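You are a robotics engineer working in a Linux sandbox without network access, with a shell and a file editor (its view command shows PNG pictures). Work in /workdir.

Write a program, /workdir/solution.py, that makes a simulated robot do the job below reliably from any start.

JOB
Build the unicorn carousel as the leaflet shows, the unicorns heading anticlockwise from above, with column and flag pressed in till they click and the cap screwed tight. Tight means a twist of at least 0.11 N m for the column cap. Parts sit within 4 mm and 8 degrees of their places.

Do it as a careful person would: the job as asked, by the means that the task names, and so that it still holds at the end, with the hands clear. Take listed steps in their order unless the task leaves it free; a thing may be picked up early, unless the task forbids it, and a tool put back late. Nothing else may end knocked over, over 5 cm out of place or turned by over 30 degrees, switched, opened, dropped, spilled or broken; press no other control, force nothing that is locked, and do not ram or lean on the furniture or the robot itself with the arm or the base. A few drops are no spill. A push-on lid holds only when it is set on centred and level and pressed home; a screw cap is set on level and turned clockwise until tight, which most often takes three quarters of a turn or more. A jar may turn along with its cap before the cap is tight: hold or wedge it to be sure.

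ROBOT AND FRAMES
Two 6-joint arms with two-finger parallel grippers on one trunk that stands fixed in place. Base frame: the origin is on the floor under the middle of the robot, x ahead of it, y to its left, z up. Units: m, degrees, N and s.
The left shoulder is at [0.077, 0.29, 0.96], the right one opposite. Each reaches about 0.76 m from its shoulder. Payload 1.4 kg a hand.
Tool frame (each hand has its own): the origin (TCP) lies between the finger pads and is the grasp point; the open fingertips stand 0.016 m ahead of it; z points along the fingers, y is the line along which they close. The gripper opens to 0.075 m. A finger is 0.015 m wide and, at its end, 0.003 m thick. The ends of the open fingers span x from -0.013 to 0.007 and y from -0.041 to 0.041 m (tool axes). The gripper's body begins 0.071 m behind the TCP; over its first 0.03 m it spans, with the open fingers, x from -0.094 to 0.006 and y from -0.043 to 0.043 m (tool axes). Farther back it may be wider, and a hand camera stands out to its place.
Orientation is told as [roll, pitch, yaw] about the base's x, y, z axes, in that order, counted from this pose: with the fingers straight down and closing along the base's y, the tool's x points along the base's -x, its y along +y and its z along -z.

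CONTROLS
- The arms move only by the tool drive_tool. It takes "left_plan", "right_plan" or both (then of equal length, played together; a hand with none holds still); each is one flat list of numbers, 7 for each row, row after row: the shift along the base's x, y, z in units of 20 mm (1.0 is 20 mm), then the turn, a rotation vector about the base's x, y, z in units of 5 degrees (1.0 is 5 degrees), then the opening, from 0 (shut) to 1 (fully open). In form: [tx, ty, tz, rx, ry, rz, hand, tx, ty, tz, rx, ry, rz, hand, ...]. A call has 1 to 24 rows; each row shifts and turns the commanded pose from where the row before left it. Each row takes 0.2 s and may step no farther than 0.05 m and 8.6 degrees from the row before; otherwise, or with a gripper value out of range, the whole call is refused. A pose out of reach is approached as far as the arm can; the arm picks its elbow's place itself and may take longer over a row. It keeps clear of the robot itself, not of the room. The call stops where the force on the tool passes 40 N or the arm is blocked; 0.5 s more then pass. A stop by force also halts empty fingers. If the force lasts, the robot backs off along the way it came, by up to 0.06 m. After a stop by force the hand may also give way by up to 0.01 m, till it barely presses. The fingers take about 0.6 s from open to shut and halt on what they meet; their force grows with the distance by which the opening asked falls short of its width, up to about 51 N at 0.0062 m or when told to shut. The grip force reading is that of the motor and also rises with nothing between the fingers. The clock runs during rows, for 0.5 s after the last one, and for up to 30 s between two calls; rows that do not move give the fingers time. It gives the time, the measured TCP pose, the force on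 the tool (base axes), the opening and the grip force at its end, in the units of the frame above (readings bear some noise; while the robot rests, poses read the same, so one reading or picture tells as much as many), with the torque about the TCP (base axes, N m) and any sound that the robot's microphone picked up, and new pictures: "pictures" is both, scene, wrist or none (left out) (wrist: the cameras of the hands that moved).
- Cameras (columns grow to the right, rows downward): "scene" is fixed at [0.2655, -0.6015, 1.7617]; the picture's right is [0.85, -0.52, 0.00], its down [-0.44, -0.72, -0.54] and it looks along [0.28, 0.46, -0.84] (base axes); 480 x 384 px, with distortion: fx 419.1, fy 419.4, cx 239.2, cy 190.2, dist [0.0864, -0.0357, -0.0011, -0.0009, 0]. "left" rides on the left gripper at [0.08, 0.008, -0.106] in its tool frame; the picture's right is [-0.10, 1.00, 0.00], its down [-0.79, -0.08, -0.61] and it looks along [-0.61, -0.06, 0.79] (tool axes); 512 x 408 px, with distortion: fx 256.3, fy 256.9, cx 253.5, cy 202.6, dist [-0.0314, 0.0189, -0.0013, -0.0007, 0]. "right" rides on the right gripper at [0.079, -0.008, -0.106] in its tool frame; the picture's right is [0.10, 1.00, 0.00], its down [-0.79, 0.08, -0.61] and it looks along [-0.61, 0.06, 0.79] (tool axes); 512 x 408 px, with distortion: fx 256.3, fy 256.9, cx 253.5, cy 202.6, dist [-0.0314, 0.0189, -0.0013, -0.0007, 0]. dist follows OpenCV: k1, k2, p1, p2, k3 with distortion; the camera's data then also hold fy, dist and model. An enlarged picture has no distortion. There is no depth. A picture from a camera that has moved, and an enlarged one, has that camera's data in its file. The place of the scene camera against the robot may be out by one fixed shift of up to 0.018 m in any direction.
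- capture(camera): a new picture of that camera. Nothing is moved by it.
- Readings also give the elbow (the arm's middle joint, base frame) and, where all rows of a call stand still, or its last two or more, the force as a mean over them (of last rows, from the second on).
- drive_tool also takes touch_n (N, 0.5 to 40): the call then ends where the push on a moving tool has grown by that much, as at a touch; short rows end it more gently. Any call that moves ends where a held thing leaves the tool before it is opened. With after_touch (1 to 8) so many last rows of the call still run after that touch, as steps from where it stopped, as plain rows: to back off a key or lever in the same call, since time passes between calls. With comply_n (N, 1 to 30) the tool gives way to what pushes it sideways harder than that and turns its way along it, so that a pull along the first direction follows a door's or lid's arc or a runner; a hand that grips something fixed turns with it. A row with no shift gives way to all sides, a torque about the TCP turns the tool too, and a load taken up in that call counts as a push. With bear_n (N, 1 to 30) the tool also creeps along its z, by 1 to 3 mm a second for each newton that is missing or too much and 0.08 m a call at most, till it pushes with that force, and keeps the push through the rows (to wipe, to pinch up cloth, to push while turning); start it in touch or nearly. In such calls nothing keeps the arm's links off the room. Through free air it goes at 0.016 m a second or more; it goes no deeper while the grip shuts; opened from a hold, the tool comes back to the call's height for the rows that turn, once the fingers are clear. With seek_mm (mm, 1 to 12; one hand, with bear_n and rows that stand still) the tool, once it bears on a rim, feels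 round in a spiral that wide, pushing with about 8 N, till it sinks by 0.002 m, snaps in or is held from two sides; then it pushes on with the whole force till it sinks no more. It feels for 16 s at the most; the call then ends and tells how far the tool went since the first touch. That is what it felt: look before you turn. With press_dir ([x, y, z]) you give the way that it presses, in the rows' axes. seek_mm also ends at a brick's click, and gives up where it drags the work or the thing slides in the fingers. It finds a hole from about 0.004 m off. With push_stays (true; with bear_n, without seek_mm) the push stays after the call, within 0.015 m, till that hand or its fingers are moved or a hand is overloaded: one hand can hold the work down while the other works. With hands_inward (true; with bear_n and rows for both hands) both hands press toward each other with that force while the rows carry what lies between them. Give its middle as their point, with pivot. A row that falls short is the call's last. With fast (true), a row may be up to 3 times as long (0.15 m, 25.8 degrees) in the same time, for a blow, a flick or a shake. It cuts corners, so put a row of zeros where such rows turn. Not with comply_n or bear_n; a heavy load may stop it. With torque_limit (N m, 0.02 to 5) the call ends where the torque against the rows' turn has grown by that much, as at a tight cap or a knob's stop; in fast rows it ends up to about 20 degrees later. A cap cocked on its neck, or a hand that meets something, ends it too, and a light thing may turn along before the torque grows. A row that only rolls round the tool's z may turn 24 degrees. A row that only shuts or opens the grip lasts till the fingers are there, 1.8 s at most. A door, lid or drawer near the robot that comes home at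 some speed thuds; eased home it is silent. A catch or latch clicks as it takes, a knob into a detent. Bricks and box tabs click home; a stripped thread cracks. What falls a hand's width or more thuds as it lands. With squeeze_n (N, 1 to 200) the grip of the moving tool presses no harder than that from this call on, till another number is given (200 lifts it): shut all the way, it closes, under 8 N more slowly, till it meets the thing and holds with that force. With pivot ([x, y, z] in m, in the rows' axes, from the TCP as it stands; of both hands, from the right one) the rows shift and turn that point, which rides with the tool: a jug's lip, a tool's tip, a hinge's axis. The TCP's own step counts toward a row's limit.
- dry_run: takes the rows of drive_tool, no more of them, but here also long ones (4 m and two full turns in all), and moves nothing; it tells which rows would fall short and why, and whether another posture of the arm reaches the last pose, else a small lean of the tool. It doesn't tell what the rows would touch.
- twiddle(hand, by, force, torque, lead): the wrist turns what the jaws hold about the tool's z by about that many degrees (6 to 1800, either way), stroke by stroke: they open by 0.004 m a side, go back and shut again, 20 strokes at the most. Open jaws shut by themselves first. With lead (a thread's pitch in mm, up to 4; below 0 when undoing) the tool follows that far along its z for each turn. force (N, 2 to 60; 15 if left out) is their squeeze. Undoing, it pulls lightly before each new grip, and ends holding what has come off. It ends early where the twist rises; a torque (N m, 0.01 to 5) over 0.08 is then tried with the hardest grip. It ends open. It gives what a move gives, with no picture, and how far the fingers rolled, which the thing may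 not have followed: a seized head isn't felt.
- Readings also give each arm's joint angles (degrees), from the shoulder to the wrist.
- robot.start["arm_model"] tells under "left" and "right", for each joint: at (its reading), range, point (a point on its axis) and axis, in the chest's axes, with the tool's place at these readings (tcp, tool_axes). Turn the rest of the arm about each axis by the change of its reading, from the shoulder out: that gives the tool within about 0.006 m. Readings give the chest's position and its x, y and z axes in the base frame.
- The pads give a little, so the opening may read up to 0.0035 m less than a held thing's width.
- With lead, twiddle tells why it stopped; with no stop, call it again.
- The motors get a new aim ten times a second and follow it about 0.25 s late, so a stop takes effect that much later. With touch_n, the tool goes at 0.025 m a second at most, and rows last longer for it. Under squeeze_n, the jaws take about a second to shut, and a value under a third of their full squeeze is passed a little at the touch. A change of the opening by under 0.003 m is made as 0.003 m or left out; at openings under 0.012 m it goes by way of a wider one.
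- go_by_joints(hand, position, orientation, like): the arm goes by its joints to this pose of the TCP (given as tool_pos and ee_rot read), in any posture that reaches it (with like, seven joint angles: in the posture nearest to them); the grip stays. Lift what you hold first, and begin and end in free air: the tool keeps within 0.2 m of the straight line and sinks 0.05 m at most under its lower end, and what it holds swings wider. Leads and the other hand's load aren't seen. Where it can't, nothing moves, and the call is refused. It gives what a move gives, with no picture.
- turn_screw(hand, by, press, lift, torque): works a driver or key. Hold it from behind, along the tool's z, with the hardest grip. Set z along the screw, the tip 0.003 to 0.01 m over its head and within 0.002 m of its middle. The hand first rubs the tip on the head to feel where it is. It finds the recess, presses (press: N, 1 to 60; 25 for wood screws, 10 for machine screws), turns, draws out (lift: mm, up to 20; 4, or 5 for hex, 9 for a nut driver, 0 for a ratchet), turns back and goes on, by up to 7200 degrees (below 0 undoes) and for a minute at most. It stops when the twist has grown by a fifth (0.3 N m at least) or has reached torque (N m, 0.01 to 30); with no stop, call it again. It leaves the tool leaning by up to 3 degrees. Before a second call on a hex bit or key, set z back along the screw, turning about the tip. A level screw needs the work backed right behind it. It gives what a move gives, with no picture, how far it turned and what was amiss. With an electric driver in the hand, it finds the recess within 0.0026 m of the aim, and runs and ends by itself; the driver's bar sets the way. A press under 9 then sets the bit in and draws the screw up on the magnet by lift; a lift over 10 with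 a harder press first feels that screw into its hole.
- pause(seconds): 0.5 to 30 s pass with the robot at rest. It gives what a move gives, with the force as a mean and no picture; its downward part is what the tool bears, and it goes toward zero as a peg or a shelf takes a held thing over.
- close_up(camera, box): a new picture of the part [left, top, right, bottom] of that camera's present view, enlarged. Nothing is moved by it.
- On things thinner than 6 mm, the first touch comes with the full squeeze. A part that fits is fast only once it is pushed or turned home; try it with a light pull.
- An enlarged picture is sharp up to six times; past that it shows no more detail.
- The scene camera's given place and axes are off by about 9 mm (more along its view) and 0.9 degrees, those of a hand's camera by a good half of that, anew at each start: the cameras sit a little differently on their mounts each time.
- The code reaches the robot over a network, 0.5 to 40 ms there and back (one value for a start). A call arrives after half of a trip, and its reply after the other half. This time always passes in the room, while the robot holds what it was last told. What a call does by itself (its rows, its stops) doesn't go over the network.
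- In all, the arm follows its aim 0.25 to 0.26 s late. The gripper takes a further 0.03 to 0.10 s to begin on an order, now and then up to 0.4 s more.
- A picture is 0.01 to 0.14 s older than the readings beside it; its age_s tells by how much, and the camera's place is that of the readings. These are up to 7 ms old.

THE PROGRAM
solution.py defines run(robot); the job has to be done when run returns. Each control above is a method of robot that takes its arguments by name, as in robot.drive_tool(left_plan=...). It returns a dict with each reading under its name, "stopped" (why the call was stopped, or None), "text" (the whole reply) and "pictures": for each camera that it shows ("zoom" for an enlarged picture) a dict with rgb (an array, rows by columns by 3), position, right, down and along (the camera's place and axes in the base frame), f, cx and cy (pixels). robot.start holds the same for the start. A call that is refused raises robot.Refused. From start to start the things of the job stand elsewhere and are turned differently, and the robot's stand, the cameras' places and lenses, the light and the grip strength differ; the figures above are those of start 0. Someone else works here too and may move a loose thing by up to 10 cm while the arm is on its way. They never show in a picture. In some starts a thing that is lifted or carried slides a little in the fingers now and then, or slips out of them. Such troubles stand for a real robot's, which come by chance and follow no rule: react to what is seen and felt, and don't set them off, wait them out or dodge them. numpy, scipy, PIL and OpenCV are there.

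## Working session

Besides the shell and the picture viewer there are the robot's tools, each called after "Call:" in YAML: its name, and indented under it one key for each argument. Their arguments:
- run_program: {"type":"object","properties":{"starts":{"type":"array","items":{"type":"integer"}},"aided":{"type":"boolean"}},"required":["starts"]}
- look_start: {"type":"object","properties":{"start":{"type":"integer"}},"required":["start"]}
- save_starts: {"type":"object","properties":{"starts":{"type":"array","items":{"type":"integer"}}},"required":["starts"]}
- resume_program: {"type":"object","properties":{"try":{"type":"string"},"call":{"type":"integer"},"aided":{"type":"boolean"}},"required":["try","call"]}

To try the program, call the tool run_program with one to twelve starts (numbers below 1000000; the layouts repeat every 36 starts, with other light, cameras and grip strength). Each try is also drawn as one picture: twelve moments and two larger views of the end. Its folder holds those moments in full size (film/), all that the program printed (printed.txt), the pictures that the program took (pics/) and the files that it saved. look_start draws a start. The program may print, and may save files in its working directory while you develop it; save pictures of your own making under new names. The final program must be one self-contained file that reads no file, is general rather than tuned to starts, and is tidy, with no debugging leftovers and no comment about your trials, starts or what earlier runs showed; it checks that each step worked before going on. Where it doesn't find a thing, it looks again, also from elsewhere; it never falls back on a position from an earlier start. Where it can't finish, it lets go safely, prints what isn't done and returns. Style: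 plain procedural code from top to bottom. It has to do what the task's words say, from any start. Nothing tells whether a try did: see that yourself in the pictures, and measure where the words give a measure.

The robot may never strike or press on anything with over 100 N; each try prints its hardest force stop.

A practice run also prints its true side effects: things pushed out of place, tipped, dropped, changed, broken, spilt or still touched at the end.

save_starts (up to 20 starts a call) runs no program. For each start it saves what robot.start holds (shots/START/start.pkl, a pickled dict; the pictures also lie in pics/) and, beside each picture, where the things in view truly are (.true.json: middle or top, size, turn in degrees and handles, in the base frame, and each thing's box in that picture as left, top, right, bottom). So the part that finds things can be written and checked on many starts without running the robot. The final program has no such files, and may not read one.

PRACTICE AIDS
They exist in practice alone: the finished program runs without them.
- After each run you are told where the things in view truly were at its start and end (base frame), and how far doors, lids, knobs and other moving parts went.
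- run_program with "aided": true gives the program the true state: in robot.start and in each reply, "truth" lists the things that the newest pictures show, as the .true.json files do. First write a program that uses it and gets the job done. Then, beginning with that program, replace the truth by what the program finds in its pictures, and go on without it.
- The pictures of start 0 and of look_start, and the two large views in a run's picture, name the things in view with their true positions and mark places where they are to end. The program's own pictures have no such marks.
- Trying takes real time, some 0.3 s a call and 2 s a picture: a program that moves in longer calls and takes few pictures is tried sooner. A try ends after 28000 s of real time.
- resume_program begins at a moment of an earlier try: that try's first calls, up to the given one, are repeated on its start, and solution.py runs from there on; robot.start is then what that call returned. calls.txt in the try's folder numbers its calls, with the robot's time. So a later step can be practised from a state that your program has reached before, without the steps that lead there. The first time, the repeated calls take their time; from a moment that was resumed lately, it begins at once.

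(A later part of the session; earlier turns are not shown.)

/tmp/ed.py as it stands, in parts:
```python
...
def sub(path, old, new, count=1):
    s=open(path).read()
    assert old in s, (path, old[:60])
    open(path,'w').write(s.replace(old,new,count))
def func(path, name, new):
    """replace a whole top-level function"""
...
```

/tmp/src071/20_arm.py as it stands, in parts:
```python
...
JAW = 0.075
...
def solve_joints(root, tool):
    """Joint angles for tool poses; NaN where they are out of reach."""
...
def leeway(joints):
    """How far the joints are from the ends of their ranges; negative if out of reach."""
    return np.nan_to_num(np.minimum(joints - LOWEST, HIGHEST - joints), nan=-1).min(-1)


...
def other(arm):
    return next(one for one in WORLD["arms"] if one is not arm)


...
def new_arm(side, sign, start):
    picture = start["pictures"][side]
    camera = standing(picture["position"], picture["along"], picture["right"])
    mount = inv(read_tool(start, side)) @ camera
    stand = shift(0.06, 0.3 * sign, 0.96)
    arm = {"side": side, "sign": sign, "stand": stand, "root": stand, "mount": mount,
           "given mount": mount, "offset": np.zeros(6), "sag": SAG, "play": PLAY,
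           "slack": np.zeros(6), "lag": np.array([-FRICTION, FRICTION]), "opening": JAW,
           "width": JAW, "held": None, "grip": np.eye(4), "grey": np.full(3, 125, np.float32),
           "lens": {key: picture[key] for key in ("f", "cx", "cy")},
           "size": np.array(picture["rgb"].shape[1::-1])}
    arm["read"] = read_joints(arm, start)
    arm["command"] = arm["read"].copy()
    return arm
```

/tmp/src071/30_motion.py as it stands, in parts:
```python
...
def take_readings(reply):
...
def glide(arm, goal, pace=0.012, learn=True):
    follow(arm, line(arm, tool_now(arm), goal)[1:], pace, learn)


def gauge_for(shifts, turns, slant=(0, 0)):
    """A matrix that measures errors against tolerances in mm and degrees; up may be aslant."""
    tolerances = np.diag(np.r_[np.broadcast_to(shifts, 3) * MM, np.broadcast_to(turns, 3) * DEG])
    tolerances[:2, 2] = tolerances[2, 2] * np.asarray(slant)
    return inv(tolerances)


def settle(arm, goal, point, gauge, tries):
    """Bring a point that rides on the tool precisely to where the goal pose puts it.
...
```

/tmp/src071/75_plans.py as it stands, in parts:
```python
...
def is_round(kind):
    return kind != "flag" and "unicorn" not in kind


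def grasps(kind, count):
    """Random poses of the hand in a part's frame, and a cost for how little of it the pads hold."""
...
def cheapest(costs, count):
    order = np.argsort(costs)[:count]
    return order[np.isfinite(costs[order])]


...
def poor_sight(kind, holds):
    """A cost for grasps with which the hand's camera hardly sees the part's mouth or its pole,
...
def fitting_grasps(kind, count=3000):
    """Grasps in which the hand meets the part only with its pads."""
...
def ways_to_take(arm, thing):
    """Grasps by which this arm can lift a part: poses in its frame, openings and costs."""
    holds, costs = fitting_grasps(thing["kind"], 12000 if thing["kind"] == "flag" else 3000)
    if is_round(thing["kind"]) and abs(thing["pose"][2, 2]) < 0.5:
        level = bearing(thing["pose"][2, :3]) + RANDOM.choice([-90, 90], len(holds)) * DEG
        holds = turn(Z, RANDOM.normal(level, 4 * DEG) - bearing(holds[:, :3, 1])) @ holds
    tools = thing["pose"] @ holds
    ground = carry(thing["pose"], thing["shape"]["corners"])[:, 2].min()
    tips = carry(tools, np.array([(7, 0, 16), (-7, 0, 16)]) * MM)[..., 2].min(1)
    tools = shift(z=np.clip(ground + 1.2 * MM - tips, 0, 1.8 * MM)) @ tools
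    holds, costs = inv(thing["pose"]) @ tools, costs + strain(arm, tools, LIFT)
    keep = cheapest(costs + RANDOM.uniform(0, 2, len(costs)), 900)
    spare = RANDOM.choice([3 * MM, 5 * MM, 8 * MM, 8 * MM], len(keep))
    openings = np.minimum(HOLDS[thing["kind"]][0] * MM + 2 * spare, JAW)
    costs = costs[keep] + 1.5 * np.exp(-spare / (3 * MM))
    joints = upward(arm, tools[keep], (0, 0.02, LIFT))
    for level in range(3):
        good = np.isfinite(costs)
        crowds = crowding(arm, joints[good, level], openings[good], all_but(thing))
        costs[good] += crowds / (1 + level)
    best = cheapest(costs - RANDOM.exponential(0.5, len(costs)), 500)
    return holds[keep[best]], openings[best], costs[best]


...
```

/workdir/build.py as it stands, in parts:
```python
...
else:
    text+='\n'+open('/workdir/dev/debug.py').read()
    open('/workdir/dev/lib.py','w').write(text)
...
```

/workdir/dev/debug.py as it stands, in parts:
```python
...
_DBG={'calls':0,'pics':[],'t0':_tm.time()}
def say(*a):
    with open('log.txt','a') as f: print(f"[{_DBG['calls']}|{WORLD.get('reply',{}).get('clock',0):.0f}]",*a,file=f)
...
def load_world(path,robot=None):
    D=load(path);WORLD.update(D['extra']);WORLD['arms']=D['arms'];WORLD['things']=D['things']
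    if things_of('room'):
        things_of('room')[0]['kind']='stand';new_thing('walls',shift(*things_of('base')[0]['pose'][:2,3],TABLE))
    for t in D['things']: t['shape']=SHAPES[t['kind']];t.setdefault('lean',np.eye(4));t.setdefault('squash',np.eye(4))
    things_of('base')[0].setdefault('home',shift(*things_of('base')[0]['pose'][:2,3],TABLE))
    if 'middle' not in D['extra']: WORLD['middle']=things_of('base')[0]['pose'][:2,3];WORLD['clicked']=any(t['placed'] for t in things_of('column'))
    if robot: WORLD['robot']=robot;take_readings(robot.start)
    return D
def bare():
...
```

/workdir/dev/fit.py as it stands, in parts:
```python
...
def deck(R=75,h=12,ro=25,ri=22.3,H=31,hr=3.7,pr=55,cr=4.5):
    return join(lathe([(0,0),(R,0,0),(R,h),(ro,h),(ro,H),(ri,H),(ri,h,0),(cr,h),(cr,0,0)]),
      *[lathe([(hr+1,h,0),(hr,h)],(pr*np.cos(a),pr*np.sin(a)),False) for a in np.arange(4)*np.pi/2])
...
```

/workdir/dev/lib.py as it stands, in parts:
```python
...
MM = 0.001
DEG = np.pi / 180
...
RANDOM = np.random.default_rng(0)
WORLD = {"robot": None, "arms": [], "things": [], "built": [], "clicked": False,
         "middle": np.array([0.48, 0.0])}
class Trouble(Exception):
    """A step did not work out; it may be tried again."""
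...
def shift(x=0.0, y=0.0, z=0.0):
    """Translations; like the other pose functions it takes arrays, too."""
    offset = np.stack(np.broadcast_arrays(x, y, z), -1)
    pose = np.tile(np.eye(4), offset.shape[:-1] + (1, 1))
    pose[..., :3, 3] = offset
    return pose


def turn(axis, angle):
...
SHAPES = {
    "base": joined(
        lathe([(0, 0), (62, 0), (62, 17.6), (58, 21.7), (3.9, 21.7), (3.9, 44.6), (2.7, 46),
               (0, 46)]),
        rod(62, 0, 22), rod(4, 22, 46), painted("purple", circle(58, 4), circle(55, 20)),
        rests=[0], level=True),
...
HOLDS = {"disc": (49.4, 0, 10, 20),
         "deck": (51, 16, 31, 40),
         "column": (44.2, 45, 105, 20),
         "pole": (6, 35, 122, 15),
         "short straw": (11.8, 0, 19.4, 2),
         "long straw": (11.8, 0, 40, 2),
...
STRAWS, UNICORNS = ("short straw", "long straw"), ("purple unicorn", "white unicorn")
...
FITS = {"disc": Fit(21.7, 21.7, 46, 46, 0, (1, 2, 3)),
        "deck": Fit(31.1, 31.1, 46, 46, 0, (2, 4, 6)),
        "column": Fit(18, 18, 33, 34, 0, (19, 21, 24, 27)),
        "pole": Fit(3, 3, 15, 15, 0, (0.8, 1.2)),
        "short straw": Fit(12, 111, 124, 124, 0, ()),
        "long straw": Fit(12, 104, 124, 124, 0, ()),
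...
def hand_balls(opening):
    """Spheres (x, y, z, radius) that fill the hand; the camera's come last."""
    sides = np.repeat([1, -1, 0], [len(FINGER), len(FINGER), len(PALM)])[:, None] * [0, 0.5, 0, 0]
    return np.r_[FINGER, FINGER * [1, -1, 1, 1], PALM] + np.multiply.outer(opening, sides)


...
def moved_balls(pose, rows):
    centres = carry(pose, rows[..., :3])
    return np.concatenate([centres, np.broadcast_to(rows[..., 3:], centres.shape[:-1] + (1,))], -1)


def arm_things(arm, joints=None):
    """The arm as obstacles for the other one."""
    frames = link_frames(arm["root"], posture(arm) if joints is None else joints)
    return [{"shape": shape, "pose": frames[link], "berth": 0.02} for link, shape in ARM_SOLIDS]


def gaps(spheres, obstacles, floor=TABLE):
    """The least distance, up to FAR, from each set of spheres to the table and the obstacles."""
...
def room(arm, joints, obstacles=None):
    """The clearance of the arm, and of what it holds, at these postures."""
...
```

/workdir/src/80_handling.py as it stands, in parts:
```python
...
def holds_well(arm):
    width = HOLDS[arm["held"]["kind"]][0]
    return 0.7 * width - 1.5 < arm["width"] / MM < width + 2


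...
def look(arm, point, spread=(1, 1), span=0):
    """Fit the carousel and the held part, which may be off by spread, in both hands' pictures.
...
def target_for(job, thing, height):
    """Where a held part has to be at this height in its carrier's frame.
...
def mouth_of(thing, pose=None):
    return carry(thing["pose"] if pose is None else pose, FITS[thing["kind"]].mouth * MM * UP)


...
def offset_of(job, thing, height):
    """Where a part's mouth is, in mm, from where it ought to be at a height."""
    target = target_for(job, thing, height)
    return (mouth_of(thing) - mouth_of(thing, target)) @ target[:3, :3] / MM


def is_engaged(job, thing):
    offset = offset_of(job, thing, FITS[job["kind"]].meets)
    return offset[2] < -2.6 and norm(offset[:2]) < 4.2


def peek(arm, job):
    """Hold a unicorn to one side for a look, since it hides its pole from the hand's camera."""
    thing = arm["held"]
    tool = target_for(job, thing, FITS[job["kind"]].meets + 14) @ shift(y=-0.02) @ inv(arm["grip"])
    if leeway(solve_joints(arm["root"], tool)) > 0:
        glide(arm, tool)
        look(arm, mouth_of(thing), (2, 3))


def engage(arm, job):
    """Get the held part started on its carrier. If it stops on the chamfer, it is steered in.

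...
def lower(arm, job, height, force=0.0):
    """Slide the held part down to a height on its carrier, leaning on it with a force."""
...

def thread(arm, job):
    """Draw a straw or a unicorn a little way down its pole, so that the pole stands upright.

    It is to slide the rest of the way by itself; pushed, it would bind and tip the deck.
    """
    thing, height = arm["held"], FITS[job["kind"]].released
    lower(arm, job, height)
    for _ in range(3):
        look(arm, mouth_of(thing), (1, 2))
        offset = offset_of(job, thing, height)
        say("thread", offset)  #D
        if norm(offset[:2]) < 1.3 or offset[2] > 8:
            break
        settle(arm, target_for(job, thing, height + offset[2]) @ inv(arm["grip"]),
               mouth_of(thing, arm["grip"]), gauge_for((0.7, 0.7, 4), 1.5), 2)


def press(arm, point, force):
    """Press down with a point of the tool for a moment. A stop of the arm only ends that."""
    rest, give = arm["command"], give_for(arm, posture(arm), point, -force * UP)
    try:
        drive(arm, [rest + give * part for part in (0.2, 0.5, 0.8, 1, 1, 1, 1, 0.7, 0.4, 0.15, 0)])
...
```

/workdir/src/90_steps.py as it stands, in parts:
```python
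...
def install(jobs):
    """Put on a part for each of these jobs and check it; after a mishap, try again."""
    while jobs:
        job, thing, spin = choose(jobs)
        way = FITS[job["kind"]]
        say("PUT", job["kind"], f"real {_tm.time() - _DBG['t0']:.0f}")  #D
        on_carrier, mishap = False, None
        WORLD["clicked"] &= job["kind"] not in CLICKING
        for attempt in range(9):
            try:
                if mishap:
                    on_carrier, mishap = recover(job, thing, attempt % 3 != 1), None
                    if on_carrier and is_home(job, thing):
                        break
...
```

```bash
cd /workdir; sed -n 130,298p src/75_plans.py; cat src/50_room.py
```

```text
    spare = RANDOM.choice([3 * MM, 5 * MM, 8 * MM, 8 * MM], len(keep))
    openings = np.minimum(HOLDS[thing["kind"]][0] * MM + 2 * spare, JAW)
    costs = costs[keep] + 1.5 * np.exp(-spare / (3 * MM))
    joints = upward(arm, tools[keep], (0, 0.02, LIFT))
    for level in range(3):
        good = np.isfinite(costs)
        crowds = crowding(arm, joints[good, level], openings[good], all_but(thing))
        costs[good] += crowds / (1 + level)
    best = cheapest(costs - RANDOM.exponential(0.5, len(costs)), 500)
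    return holds[keep[best]], openings[best], costs[best]


def ways_to_put(arm, kind, holds, costs, goal, obstacles, count=20):
    """Of these grasps and the goal's poses, the pairs that let a part be set down from above.

    Gives the grasp's and the pose's number and the cost; best first.
    """
    if not len(holds) or not len(goal["poses"]):
        return []
    pairs = np.unique(RANDOM.integers(0, [len(holds), len(goal["poses"])], (20000, 2)), axis=0)
    tools = goal["poses"][pairs[:, 1]] @ holds[pairs[:, 0]]
    costs = costs[pairs[:, 0]] + goal["costs"][pairs[:, 1]] + 2 * strain(arm, tools, goal["rise"])
    keep = np.union1d(*[cheapest(costs - RANDOM.exponential(chance, len(costs)), 400)
                        for chance in (0.3, 1.5)])
    joints = upward(arm, tools[keep], np.linspace(0, goal["rise"], int(goal["rise"] / 0.015) + 2))
    opening, costs = (HOLDS[kind][0] + 6) * MM, costs[keep]
    obstacles = [{**one, "pose": one["pose"] @ inv(one["lean"])} if one is goal.get("carrier")
                 else one for one in obstacles]           # the part will draw its pole upright
    if goal.get("push"):
        give = give_for(arm, joints[:, 0], np.zeros(3), -goal["push"] * UP)
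        costs = costs + norm(give, axis=1) / (10 * DEG) + awkwardness(joints[:, 0] + 0.7 * give)
    crowds = crowding(arm, joints[:, 0], opening, obstacles)
    good = cheapest(costs + crowds, 120)
    costs = costs[good] + np.max([crowds[good]] + [
        crowding(arm, joints[good, level], opening, obstacles)
        for level in range(1, joints.shape[1])], axis=0)
    return [(*pairs[keep[good[i]]], costs[i]) for i in cheapest(costs, count)]


def ways_on(arm, goal):
    """The same for the part that a hand holds, with the grasp that it has."""
    thing, holds = arm["held"], inv(arm["grip"])[None]
    return ways_to_put(arm, thing["kind"], holds, np.zeros(1), goal, all_but(thing))


def goal_for(job):
    """The poses in which a part may be let go, and from how high it comes."""
    way = FITS[job["kind"]]
    yaws = np.zeros(1) if "unicorn" in job["kind"] else np.arange(0, 360, 3.0)
    place = (job["carrier"]["pose"] @ inv(job["carrier"]["lean"]) @ job["seat"]
             @ shift(z=(way.released - way.seated) * MM))
    return {"poses": place @ turn(Z, yaws * DEG), "costs": 0 * yaws, "carrier": job["carrier"],
            "push": 20 * (job["kind"] in CLICKING), "rise": (way.clear - way.released + 14) * MM}


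def plan_transfer(thing, goal):
    """The best way to take a part and to set it down at the goal, or None."""
    plans, poses = [], [thing["pose"]]
    if thing["kind"] in REVERSIBLE and lean(thing["pose"]) > 45 * DEG:
        poses.append(thing["pose"] @ shift(z=thing["shape"]["height"]) @ turn(X, np.pi))
    for arm, thing["pose"] in itertools.product(WORLD["arms"], poses):
        holds, openings, costs = ways_to_take(arm, thing)
        for i, j, cost in ways_to_put(arm, thing["kind"], holds, costs, goal, all_but(thing)):
            if way_out(arm, thing["pose"] @ holds[i], openings[i], WORLD["things"]) is not None:
                plans.append({"arm": arm, "source": thing["pose"], "hold": holds[i], "cost": cost,
                              "opening": openings[i], "target": goal["poses"][j]})
                break
    plan = min(plans, key=lambda plan: plan["cost"], default=None)
    thing["pose"] = plan["source"] if plan else poses[0]
    if plan: say("plan", thing["kind"], plan["arm"]["side"], f"{plan['cost']:.1f}")  #D
    return plan


def free_places(thing, count=1500):
    """Random poses in which a part would rest between or on the boards, clear of everything."""
    shape = thing["shape"]
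    boards = np.array([board["pose"][:2, 3] for board in things_of("pole board", "unicorn board")])
    low, high = (boards[:, 0].mean() - 0.14, boards[:, 1].min() - 0.1), boards.max(0) + 0.1
    rests = [rest for rest in shape["rests"] if rest < 100]
    spin = RANDOM.uniform(0, 360, count) * is_round(thing["kind"])
    poses = (shift(*RANDOM.uniform(low, high, (count, 2)).T) @ turn(Z, RANDOM.uniform(0, 7, count))
             @ turn(X, RANDOM.choice(rests, count) * DEG) @ turn(Z, spin * DEG)
             @ shift(*-shape["middle"]))
    corners = carry(poses, shape["corners"])
    ground = ground_under(corners + 0.012 * unit(corners - corners.mean(1, keepdims=True)))
    poses[:, 2, 3] += ground.max(1) - corners[..., 2].min(1) + MM
    good = (np.ptp(ground, axis=1) == 0) & (corners[..., 0].min(1) > low[0] - 0.02)
    raised = moved_balls(shift(z=0.012) @ poses, shape["balls"])
    flat = [one for one in all_but(thing) if one["kind"].endswith("board")]
    good &= gaps(raised, flat) > 0.008
    return poses[good & (gaps(raised, all_but(thing, *flat), 0) > 0.025)]


def anywhere(places):
    return {"poses": places, "costs": np.zeros(len(places)), "rise": LIFT}


def stopover(thing, goal):
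    """As a goal, the places on the table from which a part could best be taken to its goal."""
    places = free_places(thing)
    holds, costs = fitting_grasps(thing["kind"])
    totals = [cost + strain(arm, places @ holds[i], LIFT) for arm in WORLD["arms"] for i, _, cost
              in ways_to_put(arm, thing["kind"], holds, costs, goal, all_but(thing), 120)]
    if not totals:
        raise Trouble(f"the place of the {thing['kind']} cannot be reached")
    return {"poses": places, "costs": np.min(totals, axis=0).clip(None, 6), "rise": LIFT}


def pushes(thing, count=6000):
    """Random ways of the fingertips that push a part to a freer or nearer place, with costs."""
    shape, turns = thing["shape"], turn(Z, RANDOM.uniform(0, 7, count))
    back, aside = RANDOM.uniform(0, shape["radius"] + 0.02, count), RANDOM.normal(0, 0.2, count)
    starts = middle_of(thing) + (turns @ shift(-back, aside * shape["radius"]))[:, :3, 3]
    ways, lengths = turns[:, :3, 0], RANDOM.uniform(0.025, 0.07, (count, 1))
    tips = np.linspace(starts, starts + ways * lengths, 5, axis=1)
    tips[..., 2] = ground_under(tips).max(1, keepdims=True) + MM
    idle = gaps(np.insert(starts, 3, 0, axis=1)[:, None], [thing], 0).clip(0)[:, None]
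    ends = shift(*(ways * (lengths - idle)).T) @ thing["pose"]
    corners = carry(ends, shape["corners"])
    spheres = moved_balls(shift(z=2 * MM) @ ends, shape["balls"])
    middles = corners.mean(1, keepdims=True)
    ground = ground_under(corners + 0.015 * unit(corners - middles))
    reach = norm(middles[..., :2] - [arm["root"][:2, 3] for arm in WORLD["arms"]], axis=-1).min(1)
    loose = [one for one in all_but(thing) if not one["kind"].endswith("board")]
    costs = (3 * (np.ptp(ground, axis=1) > 0) + 5 * np.exp(-gaps(spheres, loose, 0) / 0.015)
             + 8 * abs(reach - 0.4) + 80 * np.maximum(reach - 0.6, 0) + 3 * abs(aside))
    costs[(gaps(spheres, all_but(thing), 0) < -MM) | (lengths - idle < 0.015)[:, 0]] = np.inf
    return tips, costs


def plan_shove(thing, count=20000):
    """An arm and the tool poses between which its shut fingers push or rake a part.

    Where they cannot get down behind it, they lean on it; how far they then sink is given, too.
    """
    tips, worth = pushes(thing)
    good, best = cheapest(worth + RANDOM.uniform(0, 3, len(worth)), 200), (np.inf, None)
    rises, fingers = np.arange(0, 48, 3) * MM, hand_balls(0.0)[:2 * len(FINGER)]
    for arm in WORLD["arms"] if len(good) else ():
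        heading, tilt, roll = RANDOM.uniform((-60, 0, -112), (60, 68, 112), (count, 3)).T * DEG
        hands = (hand_pose(bearing(middle_of(thing) - arm["root"][:3, 3]) + heading, tilt)
                 @ turn(Z, roll) @ shift(-2 * MM, 0, -14 * MM))
        hands[:, 2, 3] -= (carry(hands, fingers[:, :3])[..., 2] - fingers[:, 3]).min(1)
        chosen = RANDOM.choice(good, count)
        tools = shift(*np.moveaxis(tips[chosen], -1, 0)) @ hands[:, None]
        costs = worth[chosen] + 0.5 * strain(arm, shift(z=6 * MM) @ tools[:, 0], LIFT)
        keep = cheapest(costs + RANDOM.uniform(0, 4, count), 400)
        if not len(keep):
            continue
        over = sum(gaps(moved_balls(shift(z=rise) @ tools[keep], fingers), [thing], 0) < MM
                   for rise in rises) * 3 * MM
        sink = np.minimum(over[:, 0], 9 * MM)
        tools = shift(z=over[:, :1] - sink[:, None] * [0, 1, 1, 1, 1]) @ tools[keep]
        joints = solve_joints(arm["root"], tools)
        costs = (worth[chosen[keep]] + awkwardness(joints).max(1) + 100 * over[:, 0]
                 + 5 * np.exp((over[:, 0] - over.max(1)) / (5 * MM)))
        costs[over.max(1) == 0] = np.inf
        for k in range(5):
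            keep = np.isfinite(costs)
            costs[keep] += 0.4 * crowding(arm, joints[keep, k], 0.0, all_but(*[thing][:k]))
        for i in cheapest(costs, 10):
            if costs[i] < best[0] and all(way_out(arm, tool, 0.0, all_but(thing)) is not None
                                          for tool in tools[i, ::4]):
                best = (costs[i], arm, tools[i, 0], tools[i, 4], sink[i])
                _DBG["shove"] = (mm(over[i]), dg(joints[i, 0]))  #D
    if best[1] is None:
        raise Trouble(f"the {thing['kind']} cannot be taken or pushed")
    say("shove", best[1]["side"], f"{best[0]:.1f}", mm(carry(best[2], 14 * MM * UP) - middle_of(thing)), mm(best[3] - best[2])[:3, 3], best[2][:3, 2], *_DBG["shove"])  #D
    return best[1:]
# ------------------------------------------------------------------------------------ clearance

FAR = 0.04
FINGER = joined(*[balls((front, half, z), (back, half, z), radius) for z, front, back, half, radius
                  in [(13.5, 4.5, -4.5, 1.5, 2.5), (8, 4, -10, 2, 3), (1, 3, -17, 2.5, 4),
                      (-8, 2, -26, 3.5, 5), (-19, 1, -37, 5.5, 6.5), (-31, -1, -49, 8, 9),
                      (-45, -3, -64, 10, 11), (-60, -4, -84, 12, 13)]],
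                balls((3, 9, -26), (3, 22, -63), 5.5))["balls"]
PALM = joined(balls((-4, -28, -76), (-4, 28, -76), 11),
              *[balls((-2, y, -76), (-86, y, -76), 9) for y in (-36, 36)],
              *[balls((-14, y, -86), (-76, y, -84), 17) for y in (-28, 0, 28)],
              balls((-44, 0, -110), (-44, 0, -180), 31), balls((-5, 0, -113), (60, 0, -115), 10),
              balls((87, 0, -115), (87, 0, -115), 24))["balls"]
IN_VIEW = 2 * len(FINGER) + 33
LINK_BALLS = [(3, joined(balls((0, 0, 0), (0, 0, 0), 42), balls((-70, 0, 74), (-50, 0, 74), 38))),
              (2, joined(balls((-60, 0, 60), (-60, 0, 220), 38))),
              (1, joined(balls((0, 0, 135), (0, 0, 264), 48)))]
ARM_SOLIDS = [(6, joined(box((-96, -62, -98), (8, 62, -30)), box((-50, -48, -30), (8, 48, 17)),
                         rod(31, -200, -95, (-44, 0)), box((-20, -8, -122), (70, 8, -106)),
                         rod(24, -135, -95, (87, 0)))),
              (3, joined(box((-100, -35, -38), (38, 35, 108)))),
              (2, joined(box((-95, -36, -40), (30, 36, 80)), rod(36, 60, 245, (-60, 0)))),
              (1, joined(rod(45, -40, 300)))]


def hand_balls(opening):
    """Spheres (x, y, z, radius) that fill the hand; the camera's come last."""
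    sides = np.repeat([1, -1, 0], [len(FINGER), len(FINGER), len(PALM)])[:, None] * [0, 0.5, 0, 0]
    return np.r_[FINGER, FINGER * [1, -1, 1, 1], PALM] + np.multiply.outer(opening, sides)


def arm_balls(arm, joints, opening):
    frames = link_frames(arm["root"], joints)
    groups = [(6, hand_balls(opening))] + [(link, shape["balls"]) for link, shape in LINK_BALLS]
    return np.concatenate([moved_balls(frames[..., link, :, :], rows) for link, rows in groups], -2)


def moved_balls(pose, rows):
    centres = carry(pose, rows[..., :3])
    return np.concatenate([centres, np.broadcast_to(rows[..., 3:], centres.shape[:-1] + (1,))], -1)


def arm_things(arm, joints=None):
    """The arm as obstacles for the other one."""
    frames = link_frames(arm["root"], posture(arm) if joints is None else joints)
    return [{"shape": shape, "pose": frames[link], "berth": 0.02} for link, shape in ARM_SOLIDS]


def gaps(spheres, obstacles, floor=TABLE):
    """The least distance, up to FAR, from each set of spheres to the table and the obstacles."""
    flat = spheres.reshape(-1, 4)
    order = np.argsort(flat[:, 2] - flat[:, 3])
    centres, radii = flat[order, :3], flat[order, 3]
    lows = centres[:, 2] - radii
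    least = np.minimum(lows - floor, FAR)
    for thing in obstacles:
        pose, shape, berth = thing["pose"], thing["shape"], thing.get("berth", 0)
        middle, span = middle_of(thing), shape["radius"] + berth + FAR
        count = np.searchsorted(lows, middle[2] + span)
        apart = centres[:count] - middle
        near = np.flatnonzero(np.einsum("ij,ij->i", apart, apart) < (span + radii[:count]) ** 2)
        if not len(near):
            continue
        local = (centres[near] - pose[:3, 3]) @ pose[:3, :3]
        for solid in shape["solids"]:
            x, y, z = (abs(local - solid[:3]) - solid[3:6]).T
            side = (np.hypot(np.maximum(x, 0), np.maximum(y, 0))
                    + np.minimum(np.maximum(x, y), 0) - solid[6])
            distance = (np.hypot(np.maximum(side, 0), np.maximum(z, 0))
                        + np.minimum(np.maximum(side, z), 0))
            least[near] = np.minimum(least[near], distance - radii[near] - berth)
    result = np.empty(len(flat))
    result[order] = least
    return result.reshape(spheres.shape[:-1]).min(-1)


def own_gap(arm, joints):
    """The distance from the hand's body to the same arm's upper arm."""
    frames = link_frames(arm["root"], joints)
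    x, y, z = np.moveaxis(carry(inv(frames[:, 1]) @ frames[:, 6], PALM[:, :3]), -1, 0)
    return (np.sqrt(x * x + y * y + (z - np.clip(z, 0, 0.264)) ** 2) - PALM[:, 3]).min(-1) - 0.05


def room(arm, joints, obstacles=None):
    """The clearance of the arm, and of what it holds, at these postures."""
    if obstacles is None:
        obstacles = all_but(arm["held"]) + arm_things(other(arm))
    spheres = arm_balls(arm, joints, arm["width"])
    if arm["held"]:
        load = moved_balls(tool_pose(arm["root"], joints) @ arm["grip"],
                           arm["held"]["shape"]["balls"])
        spheres = np.concatenate([spheres, load], -2)
    return np.minimum(gaps(spheres, obstacles), own_gap(arm, joints))


def free_way(arm, start, end):
    """Whether the straight way between two postures is clear; near tight ends less room will do."""
    distance = 0.45 * abs(end - start).max()
    part = np.linspace(0, 1, int(distance / 0.012) + 2)
    rooms = room(arm, start + part[:, None] * (end - start))
    needed = np.minimum(rooms[0] + 0.12 * distance * part, rooms[-1] + 0.12 * distance * (1 - part))
    return bool((rooms > np.minimum(needed - 2 * MM, 0.022)).all())


def escape(arm, joints):
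    """Small steps from a posture in a tight spot out into the open, upward if in doubt."""
    path, gap = [joints], room(arm, joints[None])[0]
    for _ in range(25):
        if gap > 0.027:
            break
        tool = tool_pose(arm["root"], path[-1])
        size = np.clip(gap, 5 * MM, 0.015) * np.repeat([1, 2], 3)
        steps = RANDOM.normal(0, 1, (120, 6))
        steps[:60, 3:] = 0
        steps = unit(steps) * size
        options = solve_joints(arm["root"], np.array([nudged(tool, step) for step in steps]))
        rooms, good = np.full(len(options), -1.0), leeway(options) > min(leeway(path[-1]), 0)
        rooms[good] = room(arm, options[good])
        gains = (rooms - gap + 0.3 * steps[:, 2]) * (rooms > min(gap, 0.012))
        if gains.max() > 0:
            path, gap = path + [options[gains.argmax()]], rooms[gains.argmax()]
    return path


def join_up(arm, start, goal):
    """A clear path between two postures in the open, or None: paths grow from both ends."""
    if free_way(arm, start, goal):
        return [start, goal]
    grown = [[start]], [[goal]]
    for number, spread in enumerate(np.repeat([10, 20, 35, 20, 45, 20, 45], 2) * DEG):
        own, far = grown[number % 2], grown[1 - number % 2]
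        tips, aims = [np.array([path[-1] for path in paths]) for paths in (own, far)]
        stops = RANDOM.choice(tips, 120)
        rise = shift(*RANDOM.uniform((-0.08, -0.05, 0), (0.03, 0.05, 0.16), (30, 3)).T)
        stops[:30] = solve_joints(arm["root"], rise @ tool_pose(arm["root"], stops[:30]))
        stops[30:] += (RANDOM.uniform(0, 0.7, (90, 1)) * (RANDOM.choice(aims, 90) - stops[30:])
                       + RANDOM.normal(0, spread, (90, 6)))
        stops = stops[leeway(stops) > 0]
        stops = stops[room(arm, stops) > 0.028]
        for stop in sorted(stops, key=lambda stop: norm(stop - start) + norm(stop - goal))[:24]:
            path = own[norm(tips - stop, axis=1).argmin()]
            if free_way(arm, path[-1], stop):
                own.append(path + [stop])
                for i in norm(aims - stop, axis=1).argsort()[:2]:
                    if free_way(arm, stop, aims[i]):
                        return (own[-1] + far[i][::-1])[::1 - 2 * (number % 2)]
    return None


def find_way(arm, goal):
    """A clear path to a posture, or None."""
    away, back = escape(arm, posture(arm)), escape(arm, goal)
    between = join_up(arm, away[-1], back[-1])
    if between is None:
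        return None
    path = away[:-1] + between + back[::-1][1:]
    for i in range(len(path) - 2, 0, -1):
        if free_way(arm, path[i - 1], path[i + 1]):
            del path[i]
    return path[1:]


def travel(arm, goal):
    for _ in range(3):
        path = find_way(arm, goal)
        if path:
            return follow(arm, path)
    raise NoWay(f"there is no clear way for the {arm['side']} arm")
```

```bash
cd /workdir; sed -n 1262,1280p runs/063_start1/log.txt | cut -c1-170; echo; sed -n 720,736p runs/068_start17/log.txt | cut -c1-170; echo;  sed -n 1060,1074p runs/069_start18/log.txt | cut -c1-170; echo; sed -n 1123,1135p runs/069_start18/log.txt | cut -c1-170; grep -n "holds_well\|\"held\"\] *=\|held=" src/*.py
```

```text
[1328|2254]   poles 0.69[-0.3 -0.2] 0.86[-0.1  0.2] 0.79[ 0.2 -0.2] 0.81[ 0. -0.]
[1328|2254] ON share 0.62 colours 0.87 of 0.94 [ 0.6 -0.5  0.5][-0.6  -0.94 -0.38]
[1328|2254] saved w15
[1328|2254] saved s08
[1328|2254] PUT canopy real 1349
[1328|2254] plan canopy left 0.7
[1332|2265] gap -1.3
[1332|2265] take canopy left share 0.88 colours 0.44 [-1.4  1.2 -0.1][-0.15  0.41 -0.03]
[1336|2274]   width 32.7 0.7 [-0.5  0.1  1.8][-0.94 -0.16 -0.72]
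[1337|2276] EVENT left ['stopped in row 6 (left hand): the held thing left the tool; the commanded pose is now the measured one']
[1337|2276] MISHAP the left arm was stopped
[1344|2291]   axle 0.85 0.83 [287 326] base [-1.4 -0.6 -0.2][ 0.02 -0.03 -0.  ] cam [-0.   0.4 -1.7][-0.02  0.29  0.02]
[1344|2291]   poles 0.75[-0.2  0.4] 0.76[-0.1  0.1] 0.77[0.4 0.3] 0.78[0.1 0.2]
[1349|2306] recognise canopy share 0.86 colours 0.57 [660.1 471.2 775. ] lean 4.4 moved 46.3
[1349|2306] gap 1.0
[1349|2306] plan canopy left 0.7
[1352|2313] gap -0.8
[1352|2313] take canopy left share 0.86 colours 0.47 [-1.2  0.3 -0.6][-0.13  0.48 -0.03]
[1357|2323]   width 32.3 0.9 [-1.4 -0.6  0.6][-0.32  0.4   0.6 ]

[892|1850] look purple unicorn [0.59 0.68] [ 66 121] [0.2 0.  0.2][ 0.31 -0.55  0.35]
[892|1850]   poles 0.73[-1.4 -2.2] 0.78[ 0.2 -0.1] 0.67[ 0.7 -0.2] 0.86[-0.5  0.2]
[892|1850] engage [-0.58 -0.51 -2.99] aimed [-0.7  0.3] landed [-0.1  0.7]
[893|1853] lower 0.0 14.0 [ 8.9  7.  13.9][ 2.2  -2.11  0.48] [ 1.5   0.8   6.7  -0.01  0.05  0.  ]
[895|1853]   axle 0.62 0.82 [162 365] base [ 0.1 -0.1 -0.8][ 0.01 -0.33 -0.  ] cam [ 1.1 -1.4 -3.7][-0.06 -0.07 -0.13] deck [ 4.33 -3.38]
[895|1853] look purple unicorn [0.55 0.78] [ 51 120] [ 0.5  0.5 -0.1][-0.03 -0.68  1.33]
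[895|1853]   poles 0.76[-2.4  0. ] 0.78[0.4 4.2] 0.86[-0.6 -0.1] 0.59[-1.1 -6.6]
[895|1853] thread [-6.47 17.24 16.35]
[896|1856] EVENT right ['stopped in row 6 (right hand): the held thing left the tool; the commanded pose is now the measured one']
[896|1856] MISHAP the right arm was stopped
[903|1872]   axle 0.75 0.81 [313 290] base [-0.4  0.8  1.3][-0.05 -0.02 -0.  ] cam [ 0.8  0.8 -0.7][-0.37 -0.09  0.24] deck [-0.12 -0.17]
[903|1872]   spin found 2 [245. 241. 227.  -3.]
[903|1872]   poles 0.80[ 0.3 -2. ] 0.79[ 0.1 -0.3] 0.79[-0.  -0.2] 0.81[-1.8  1.5]
[903|1872]   axle 0.82 0.82 [276 293] base [0.  0.1 1.3][-0.02 -0.   -0.  ] cam [ 0.2  1.  -0.7][-0.34  0.12  0.19] deck [-0.17 -0.13]
[903|1872] look purple unicorn [0.48 0.45] [ 97 108] [ 1.  -0.5 -0.2][-0.58 -2.37  4.15]
[903|1872]   poles 0.80[ 0.2 -2.1] 0.80[ 0.1 -0.1] 0.79[ 0.  -0.3] 0.80[-1.7  1.5]
[903|1872] ON share 0.45 colours 0.81 of 0.74 [ 1.  -0.5 -0.2][-0.58 -2.37  4.15]

[1155|2418] gap -0.7
[1155|2418] plan purple unicorn right 6.3
[1160|2437] gap -0.8
[1160|2437] take purple unicorn right share 0.81 colours 0.85 [-0.  -0.5  0.3][ 0.65  1.07 -0.38]
[1165|2448]   squashed 8.4
[1167|2452]   width 11.2 2.4 [-1.1 -3.  -1.2][-0.11  0.1   0.29]
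[1168|2453] EVENT right ['stopped in row 1 (right hand): the held thing left the tool; the commanded pose is now the measured one']
[1168|2453] MISHAP the right arm was stopped
[1179|2480]   axle 0.78 0.80 [255 316] base [-1.8  0.8 -0.6][-0.04 -0.08 -0.  ] cam [-0.1 -0.4 -1.9][0.06 0.22 0.03] deck [0.18 0.16]
[1179|2480]   poles 0.78[0.  0.1] 0.84[ 0.2 -0. ] 0.77[-3.   0.2] 0.72[ 0.3 -0.4]
[1183|2490] recognise purple unicorn share 0.71 colours 0.95 [ 467.1 -374.6  779.9] lean 0.2 moved 3.2
[1183|2490] gap 1.3
[1183|2490] choose purple unicorn inf 0.0
[1183|2490] plan purple unicorn right 6.2
[1186|2500] gap 0.4

[1303|2802] gap 1.5
[1303|2802] plan purple unicorn right 6.3
[1306|2811] gap -0.6
[1306|2811] take purple unicorn right share 0.73 colours 0.90 [ 0.5 -0.5 -0.1][-0.05 -0.72  0.08]
[1309|2819]   squashed 7.3
[1311|2823]   width 11.2 15.5 [ 3.  -0.6  1.6][-0.02 -0.82  0.14]
[1312|2823] EVENT right ['stopped in row 1 (right hand): the held thing left the tool; the commanded pose is now the measured one']
[1312|2823] MISHAP the right arm was stopped
[1323|2851]   axle 0.84 0.83 [260 239] base [1.2 0.6 2.1][-0.03  0.03  0.  ] cam [-0.3  0.6 -0.2][-0.1  -0.34  0.08] deck [-0.13 -0.02]
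[1323|2851]   spin found -2 [256. 256. 232.   5.]
[1323|2851]   poles 0.73[-0.2 -0. ] 0.73[ 0.1 -0. ] 0.74[-3.  -0.1] 0.73[ 0.7 -0.4]
[1328|2863] recognise purple unicorn share 0.78 colours 0.94 [ 444.2 -502.8  780.6] lean 1.5 moved 2.3
[1328|2863] gap 1.8
src/80_handling.py:52:    arm.update(held=thing, grip=inv(plan["hold"]), taken=(thing["pose"], plan["hold"]))
src/80_handling.py:72:def holds_well(arm):
src/80_handling.py:78:    if not holds_well(arm):
src/90_steps.py:181:        if thing and holds_well(arm) and job and not is_engaged(job, thing):
src/99_run.py:22:            if arm["held"] and holds_well(arm):
```

```bash
cd /workdir; cat > /tmp/e1.py <<'EOF'
import sys; sys.path.insert(0,'/workdir/dev')
from ed import *
H='/workdir/src/80_handling.py'
func(H,'peek','''def peek(arm, job):
    """Hold a unicorn to one side for a look, since it hides its pole from the hand's camera."""
    thing, way = arm["held"], FITS[job["kind"]]
    above = target_for(job, thing, way.released) @ shift(z=(way.meets + 14 - way.released) * MM)
    for aside in (0.03, 0.022):
        tool = above @ shift(y=-aside) @ inv(arm["grip"])
        joints = solve_joints(arm["root"], tool)
        if leeway(joints) > 0 and room(arm, joints[None], arm_things(other(arm)))[0] > -0.005:
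            glide(arm, tool)
            return look(arm, mouth_of(thing), (2, 3))
''')
func(H,'thread','''def thread(arm, job):
    """Draw a straw or a unicorn a little way down its pole, so that the pole stands upright.

    It is to slide the rest of the way by itself; pushed, it would bind and tip the deck.
    """
    thing, way = arm["held"], FITS[job["kind"]]
    for height in [way.meets - 11] * (job["kind"] in UNICORNS) + [way.released]:
        lower(arm, job, height)
        look(arm, mouth_of(thing), (1, 2))
        say("thread", offset_of(job, thing, height))  #D
        if not is_engaged(job, thing):
            raise Trouble(f"the {job['kind']} has missed its pole")
    for _ in range(2):
        offset = offset_of(job, thing, way.released)
        if norm(offset[:2]) < 1.3 or offset[2] > 8:
            break
        settle(arm, target_for(job, thing, way.released + offset[2]) @ inv(arm["grip"]),
               mouth_of(thing, arm["grip"]), gauge_for((0.7, 0.7, 4), 1.5), 2)
        look(arm, mouth_of(thing), (1, 2))
        say("thread", offset_of(job, thing, way.released))  #D
''')
sub(H,'''    arm.update(held=thing, grip=inv(plan["hold"]), taken=(thing["pose"], plan["hold"]))
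''','''    arm.update(held=thing, lost=False, grip=inv(plan["hold"]), taken=(thing["pose"], plan["hold"]))
''')
sub(H,'''    return 0.7 * width - 1.5 < arm["width"] / MM < width + 2
''','''    return not arm["lost"] and 0.7 * width - 1.5 < arm["width"] / MM < width + 2
''')
M='/workdir/src/30_motion.py'
sub(M,'''        if arm["held"]:
            arm["held"].update(pose''','''        arm["lost"] |= f"({arm['side']} hand): the held thing left" in reply.get("text", "")
        if arm["held"]:
            arm["held"].update(pose''')
A='/workdir/src/20_arm.py'
sub(A,'''"width": JAW, "held": None, "grip": np.eye(4), "grey": np.full(3, 125, np.float32),
           "lens": {key: picture[key] for key in ("f", "cx", "cy")},
           "size"''','''"width": JAW, "held": None, "lost": False, "grip": np.eye(4),
           "lens": {key: picture[key] for key in ("f", "cx", "cy")},
           "grey": np.full(3, 125, np.float32), "size"''')
P='/workdir/src/75_plans.py'
func(P,'fitting_grasps','''def fitting_grasps(kind):
    """Grasps in which the hand meets the part only with its pads."""
    shape, rounds = SHAPES[kind], 4 if kind == "flag" else 1
    if "grasps" not in shape:
        found = []
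        for _ in range(rounds):
            poses, costs = grasps(kind, 12000)
            keep = cheapest(costs + RANDOM.uniform(0, 1.5, len(costs)), 6000)
            free = gaps(moved_balls(poses[keep], hand_balls((HOLDS[kind][0] + 8) * MM)),
                        [{"shape": shape, "pose": np.eye(4)}], -1)
            good = free > 0.5 * MM
            poses, costs = poses[keep[good]], costs[keep[good]] + np.exp(-free[good] / MM)
            found.append((poses, costs + (poor_sight(kind, poses) if kind in FITS else 0)))
        shape["grasps"] = [np.concatenate(rows) for rows in zip(*found)]
    poses, costs = shape["grasps"]
    if not is_round(kind):
        return poses, costs
    chosen = RANDOM.integers(0, len(poses), 24000)
    return turn(Z, RANDOM.uniform(0, 360, len(chosen)) * DEG) @ poses[chosen], costs[chosen]
''')
sub(P,'''fitting_grasps(thing["kind"], 12000 if thing["kind"] == "flag" else 3000)''','''fitting_grasps(thing["kind"])''')
S='/workdir/src/90_steps.py'
sub(S,'''f"real {_tm.time() - _DBG['t0']:.0f}")''','''f"real {_tm.time() - _DBG['t0']:.0f}", "MB", __import__("resource").getrusage(0).ru_maxrss // 1024)''')
D='/workdir/dev/debug.py'
sub(D,"    if robot: WORLD['robot']=robot;take_readings(robot.start)\n    return D","    for a in D['arms']: a.setdefault('lost',False)\n    if robot: WORLD['robot']=robot;take_readings(robot.start)\n    return D")
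EOF
python3 /tmp/e1.py; grep -n "fitting_grasps" src/*.py; cat build.py; cat dev/m1.py; ./build.py lib; ./py m1.py; awk 'length>100 && !/#D/' src/*.py
```

```text
src/75_plans.py:101:def fitting_grasps(kind):
src/75_plans.py:124:    holds, costs = fitting_grasps(thing["kind"])
src/75_plans.py:234:    holds, costs = fitting_grasps(thing["kind"])
src/90_steps.py:15:    holds, costs = [rows[:400] for rows in fitting_grasps(kind)]
#!/usr/bin/env python3
import sys,glob,re
arg=sys.argv[1] if len(sys.argv)>1 else ''
parts=[open(f).read().rstrip('\n') for f in sorted(glob.glob('/workdir/src/[0-9]*.py'))]
text='\n\n\n'.join(parts)+'\n'
if arg=='final':
    text=''.join(l for l in text.splitlines(True) if not l.rstrip().endswith('#D'))
else:
    text+='\n'+open('/workdir/dev/debug.py').read()
    open('/workdir/dev/lib.py','w').write(text)
    if arg=='lib': sys.exit()
    if arg: text+='\n'+open(arg).read()
compile(text,'solution.py','exec')
open('/workdir/solution.py','w').write(text)
import resource,time
from lib import *
from lib import _DBG
import lib
_DBG['draw']=0;_DBG['looks']=0;lib.say=lambda *a:None
def rss(t): print(t,resource.getrusage(0).ru_maxrss//1024,'MB')
rss('start');load_world('/workdir/runs/071_start54/s01.pkl');rss('load')
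for k in ('short straw','canopy','cap','crown','flag'):
    t=time.time();SHAPES[k].pop('grasps',None);fitting_grasps(k,12000 if k=='flag' else 3000);rss(k+' grasps');ways_to_take(WORLD['arms'][0],things_of(k)[0]);rss(k+f' {time.time()-t:.1f}')
start 90 MB
load 91 MBTraceback (most recent call last):
  File "/workdir/dev/m1.py", line 9, in <module>
    t=time.time();SHAPES[k].pop('grasps',None);fitting_grasps(k,12000 if k=='flag' else 3000);rss(k+' grasps');ways_to_take(WORLD['arms'][0],things_of(k)[0]);rss(k+f' {time.time()-t:.1f}')
                                               ~~~~~~~~~~~~~~^^^^^^^^^^^^^^^^^^^^^^^^^^^^^^^^
TypeError: fitting_grasps() takes 1 positional argument but 2 were given
```

```bash
cd /workdir; sed -i "s/fitting_grasps(k,12000 if k=='flag' else 3000)/fitting_grasps(k)/" dev/m1.py; ./py m1.py; ./build.py; grep -n "lost\b" src/*.py | head; grep -n "held" src/85_turning.py src/87_headings.py | head -20
```

```text
start 91 MB
load 91 MB
short straw grasps 230 MB
short straw 0.4 230 MB
canopy grasps 307 MB
canopy 0.8 307 MB
cap grasps 307 MB
cap 0.2 307 MB
crown grasps 307 MB
crown 0.2 307 MB
flag grasps 307 MB
flag 1.3 307 MB
src/20_arm.py:111:           "width": JAW, "held": None, "lost": False, "grip": np.eye(4),
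src/30_motion.py:10:        arm["lost"] |= f"({arm['side']} hand): the held thing left" in reply.get("text", "")
src/80_handling.py:52:    arm.update(held=thing, lost=False, grip=inv(plan["hold"]), taken=(thing["pose"], plan["hold"]))
src/80_handling.py:74:    return not arm["lost"] and 0.7 * width - 1.5 < arm["width"] / MM < width + 2
```

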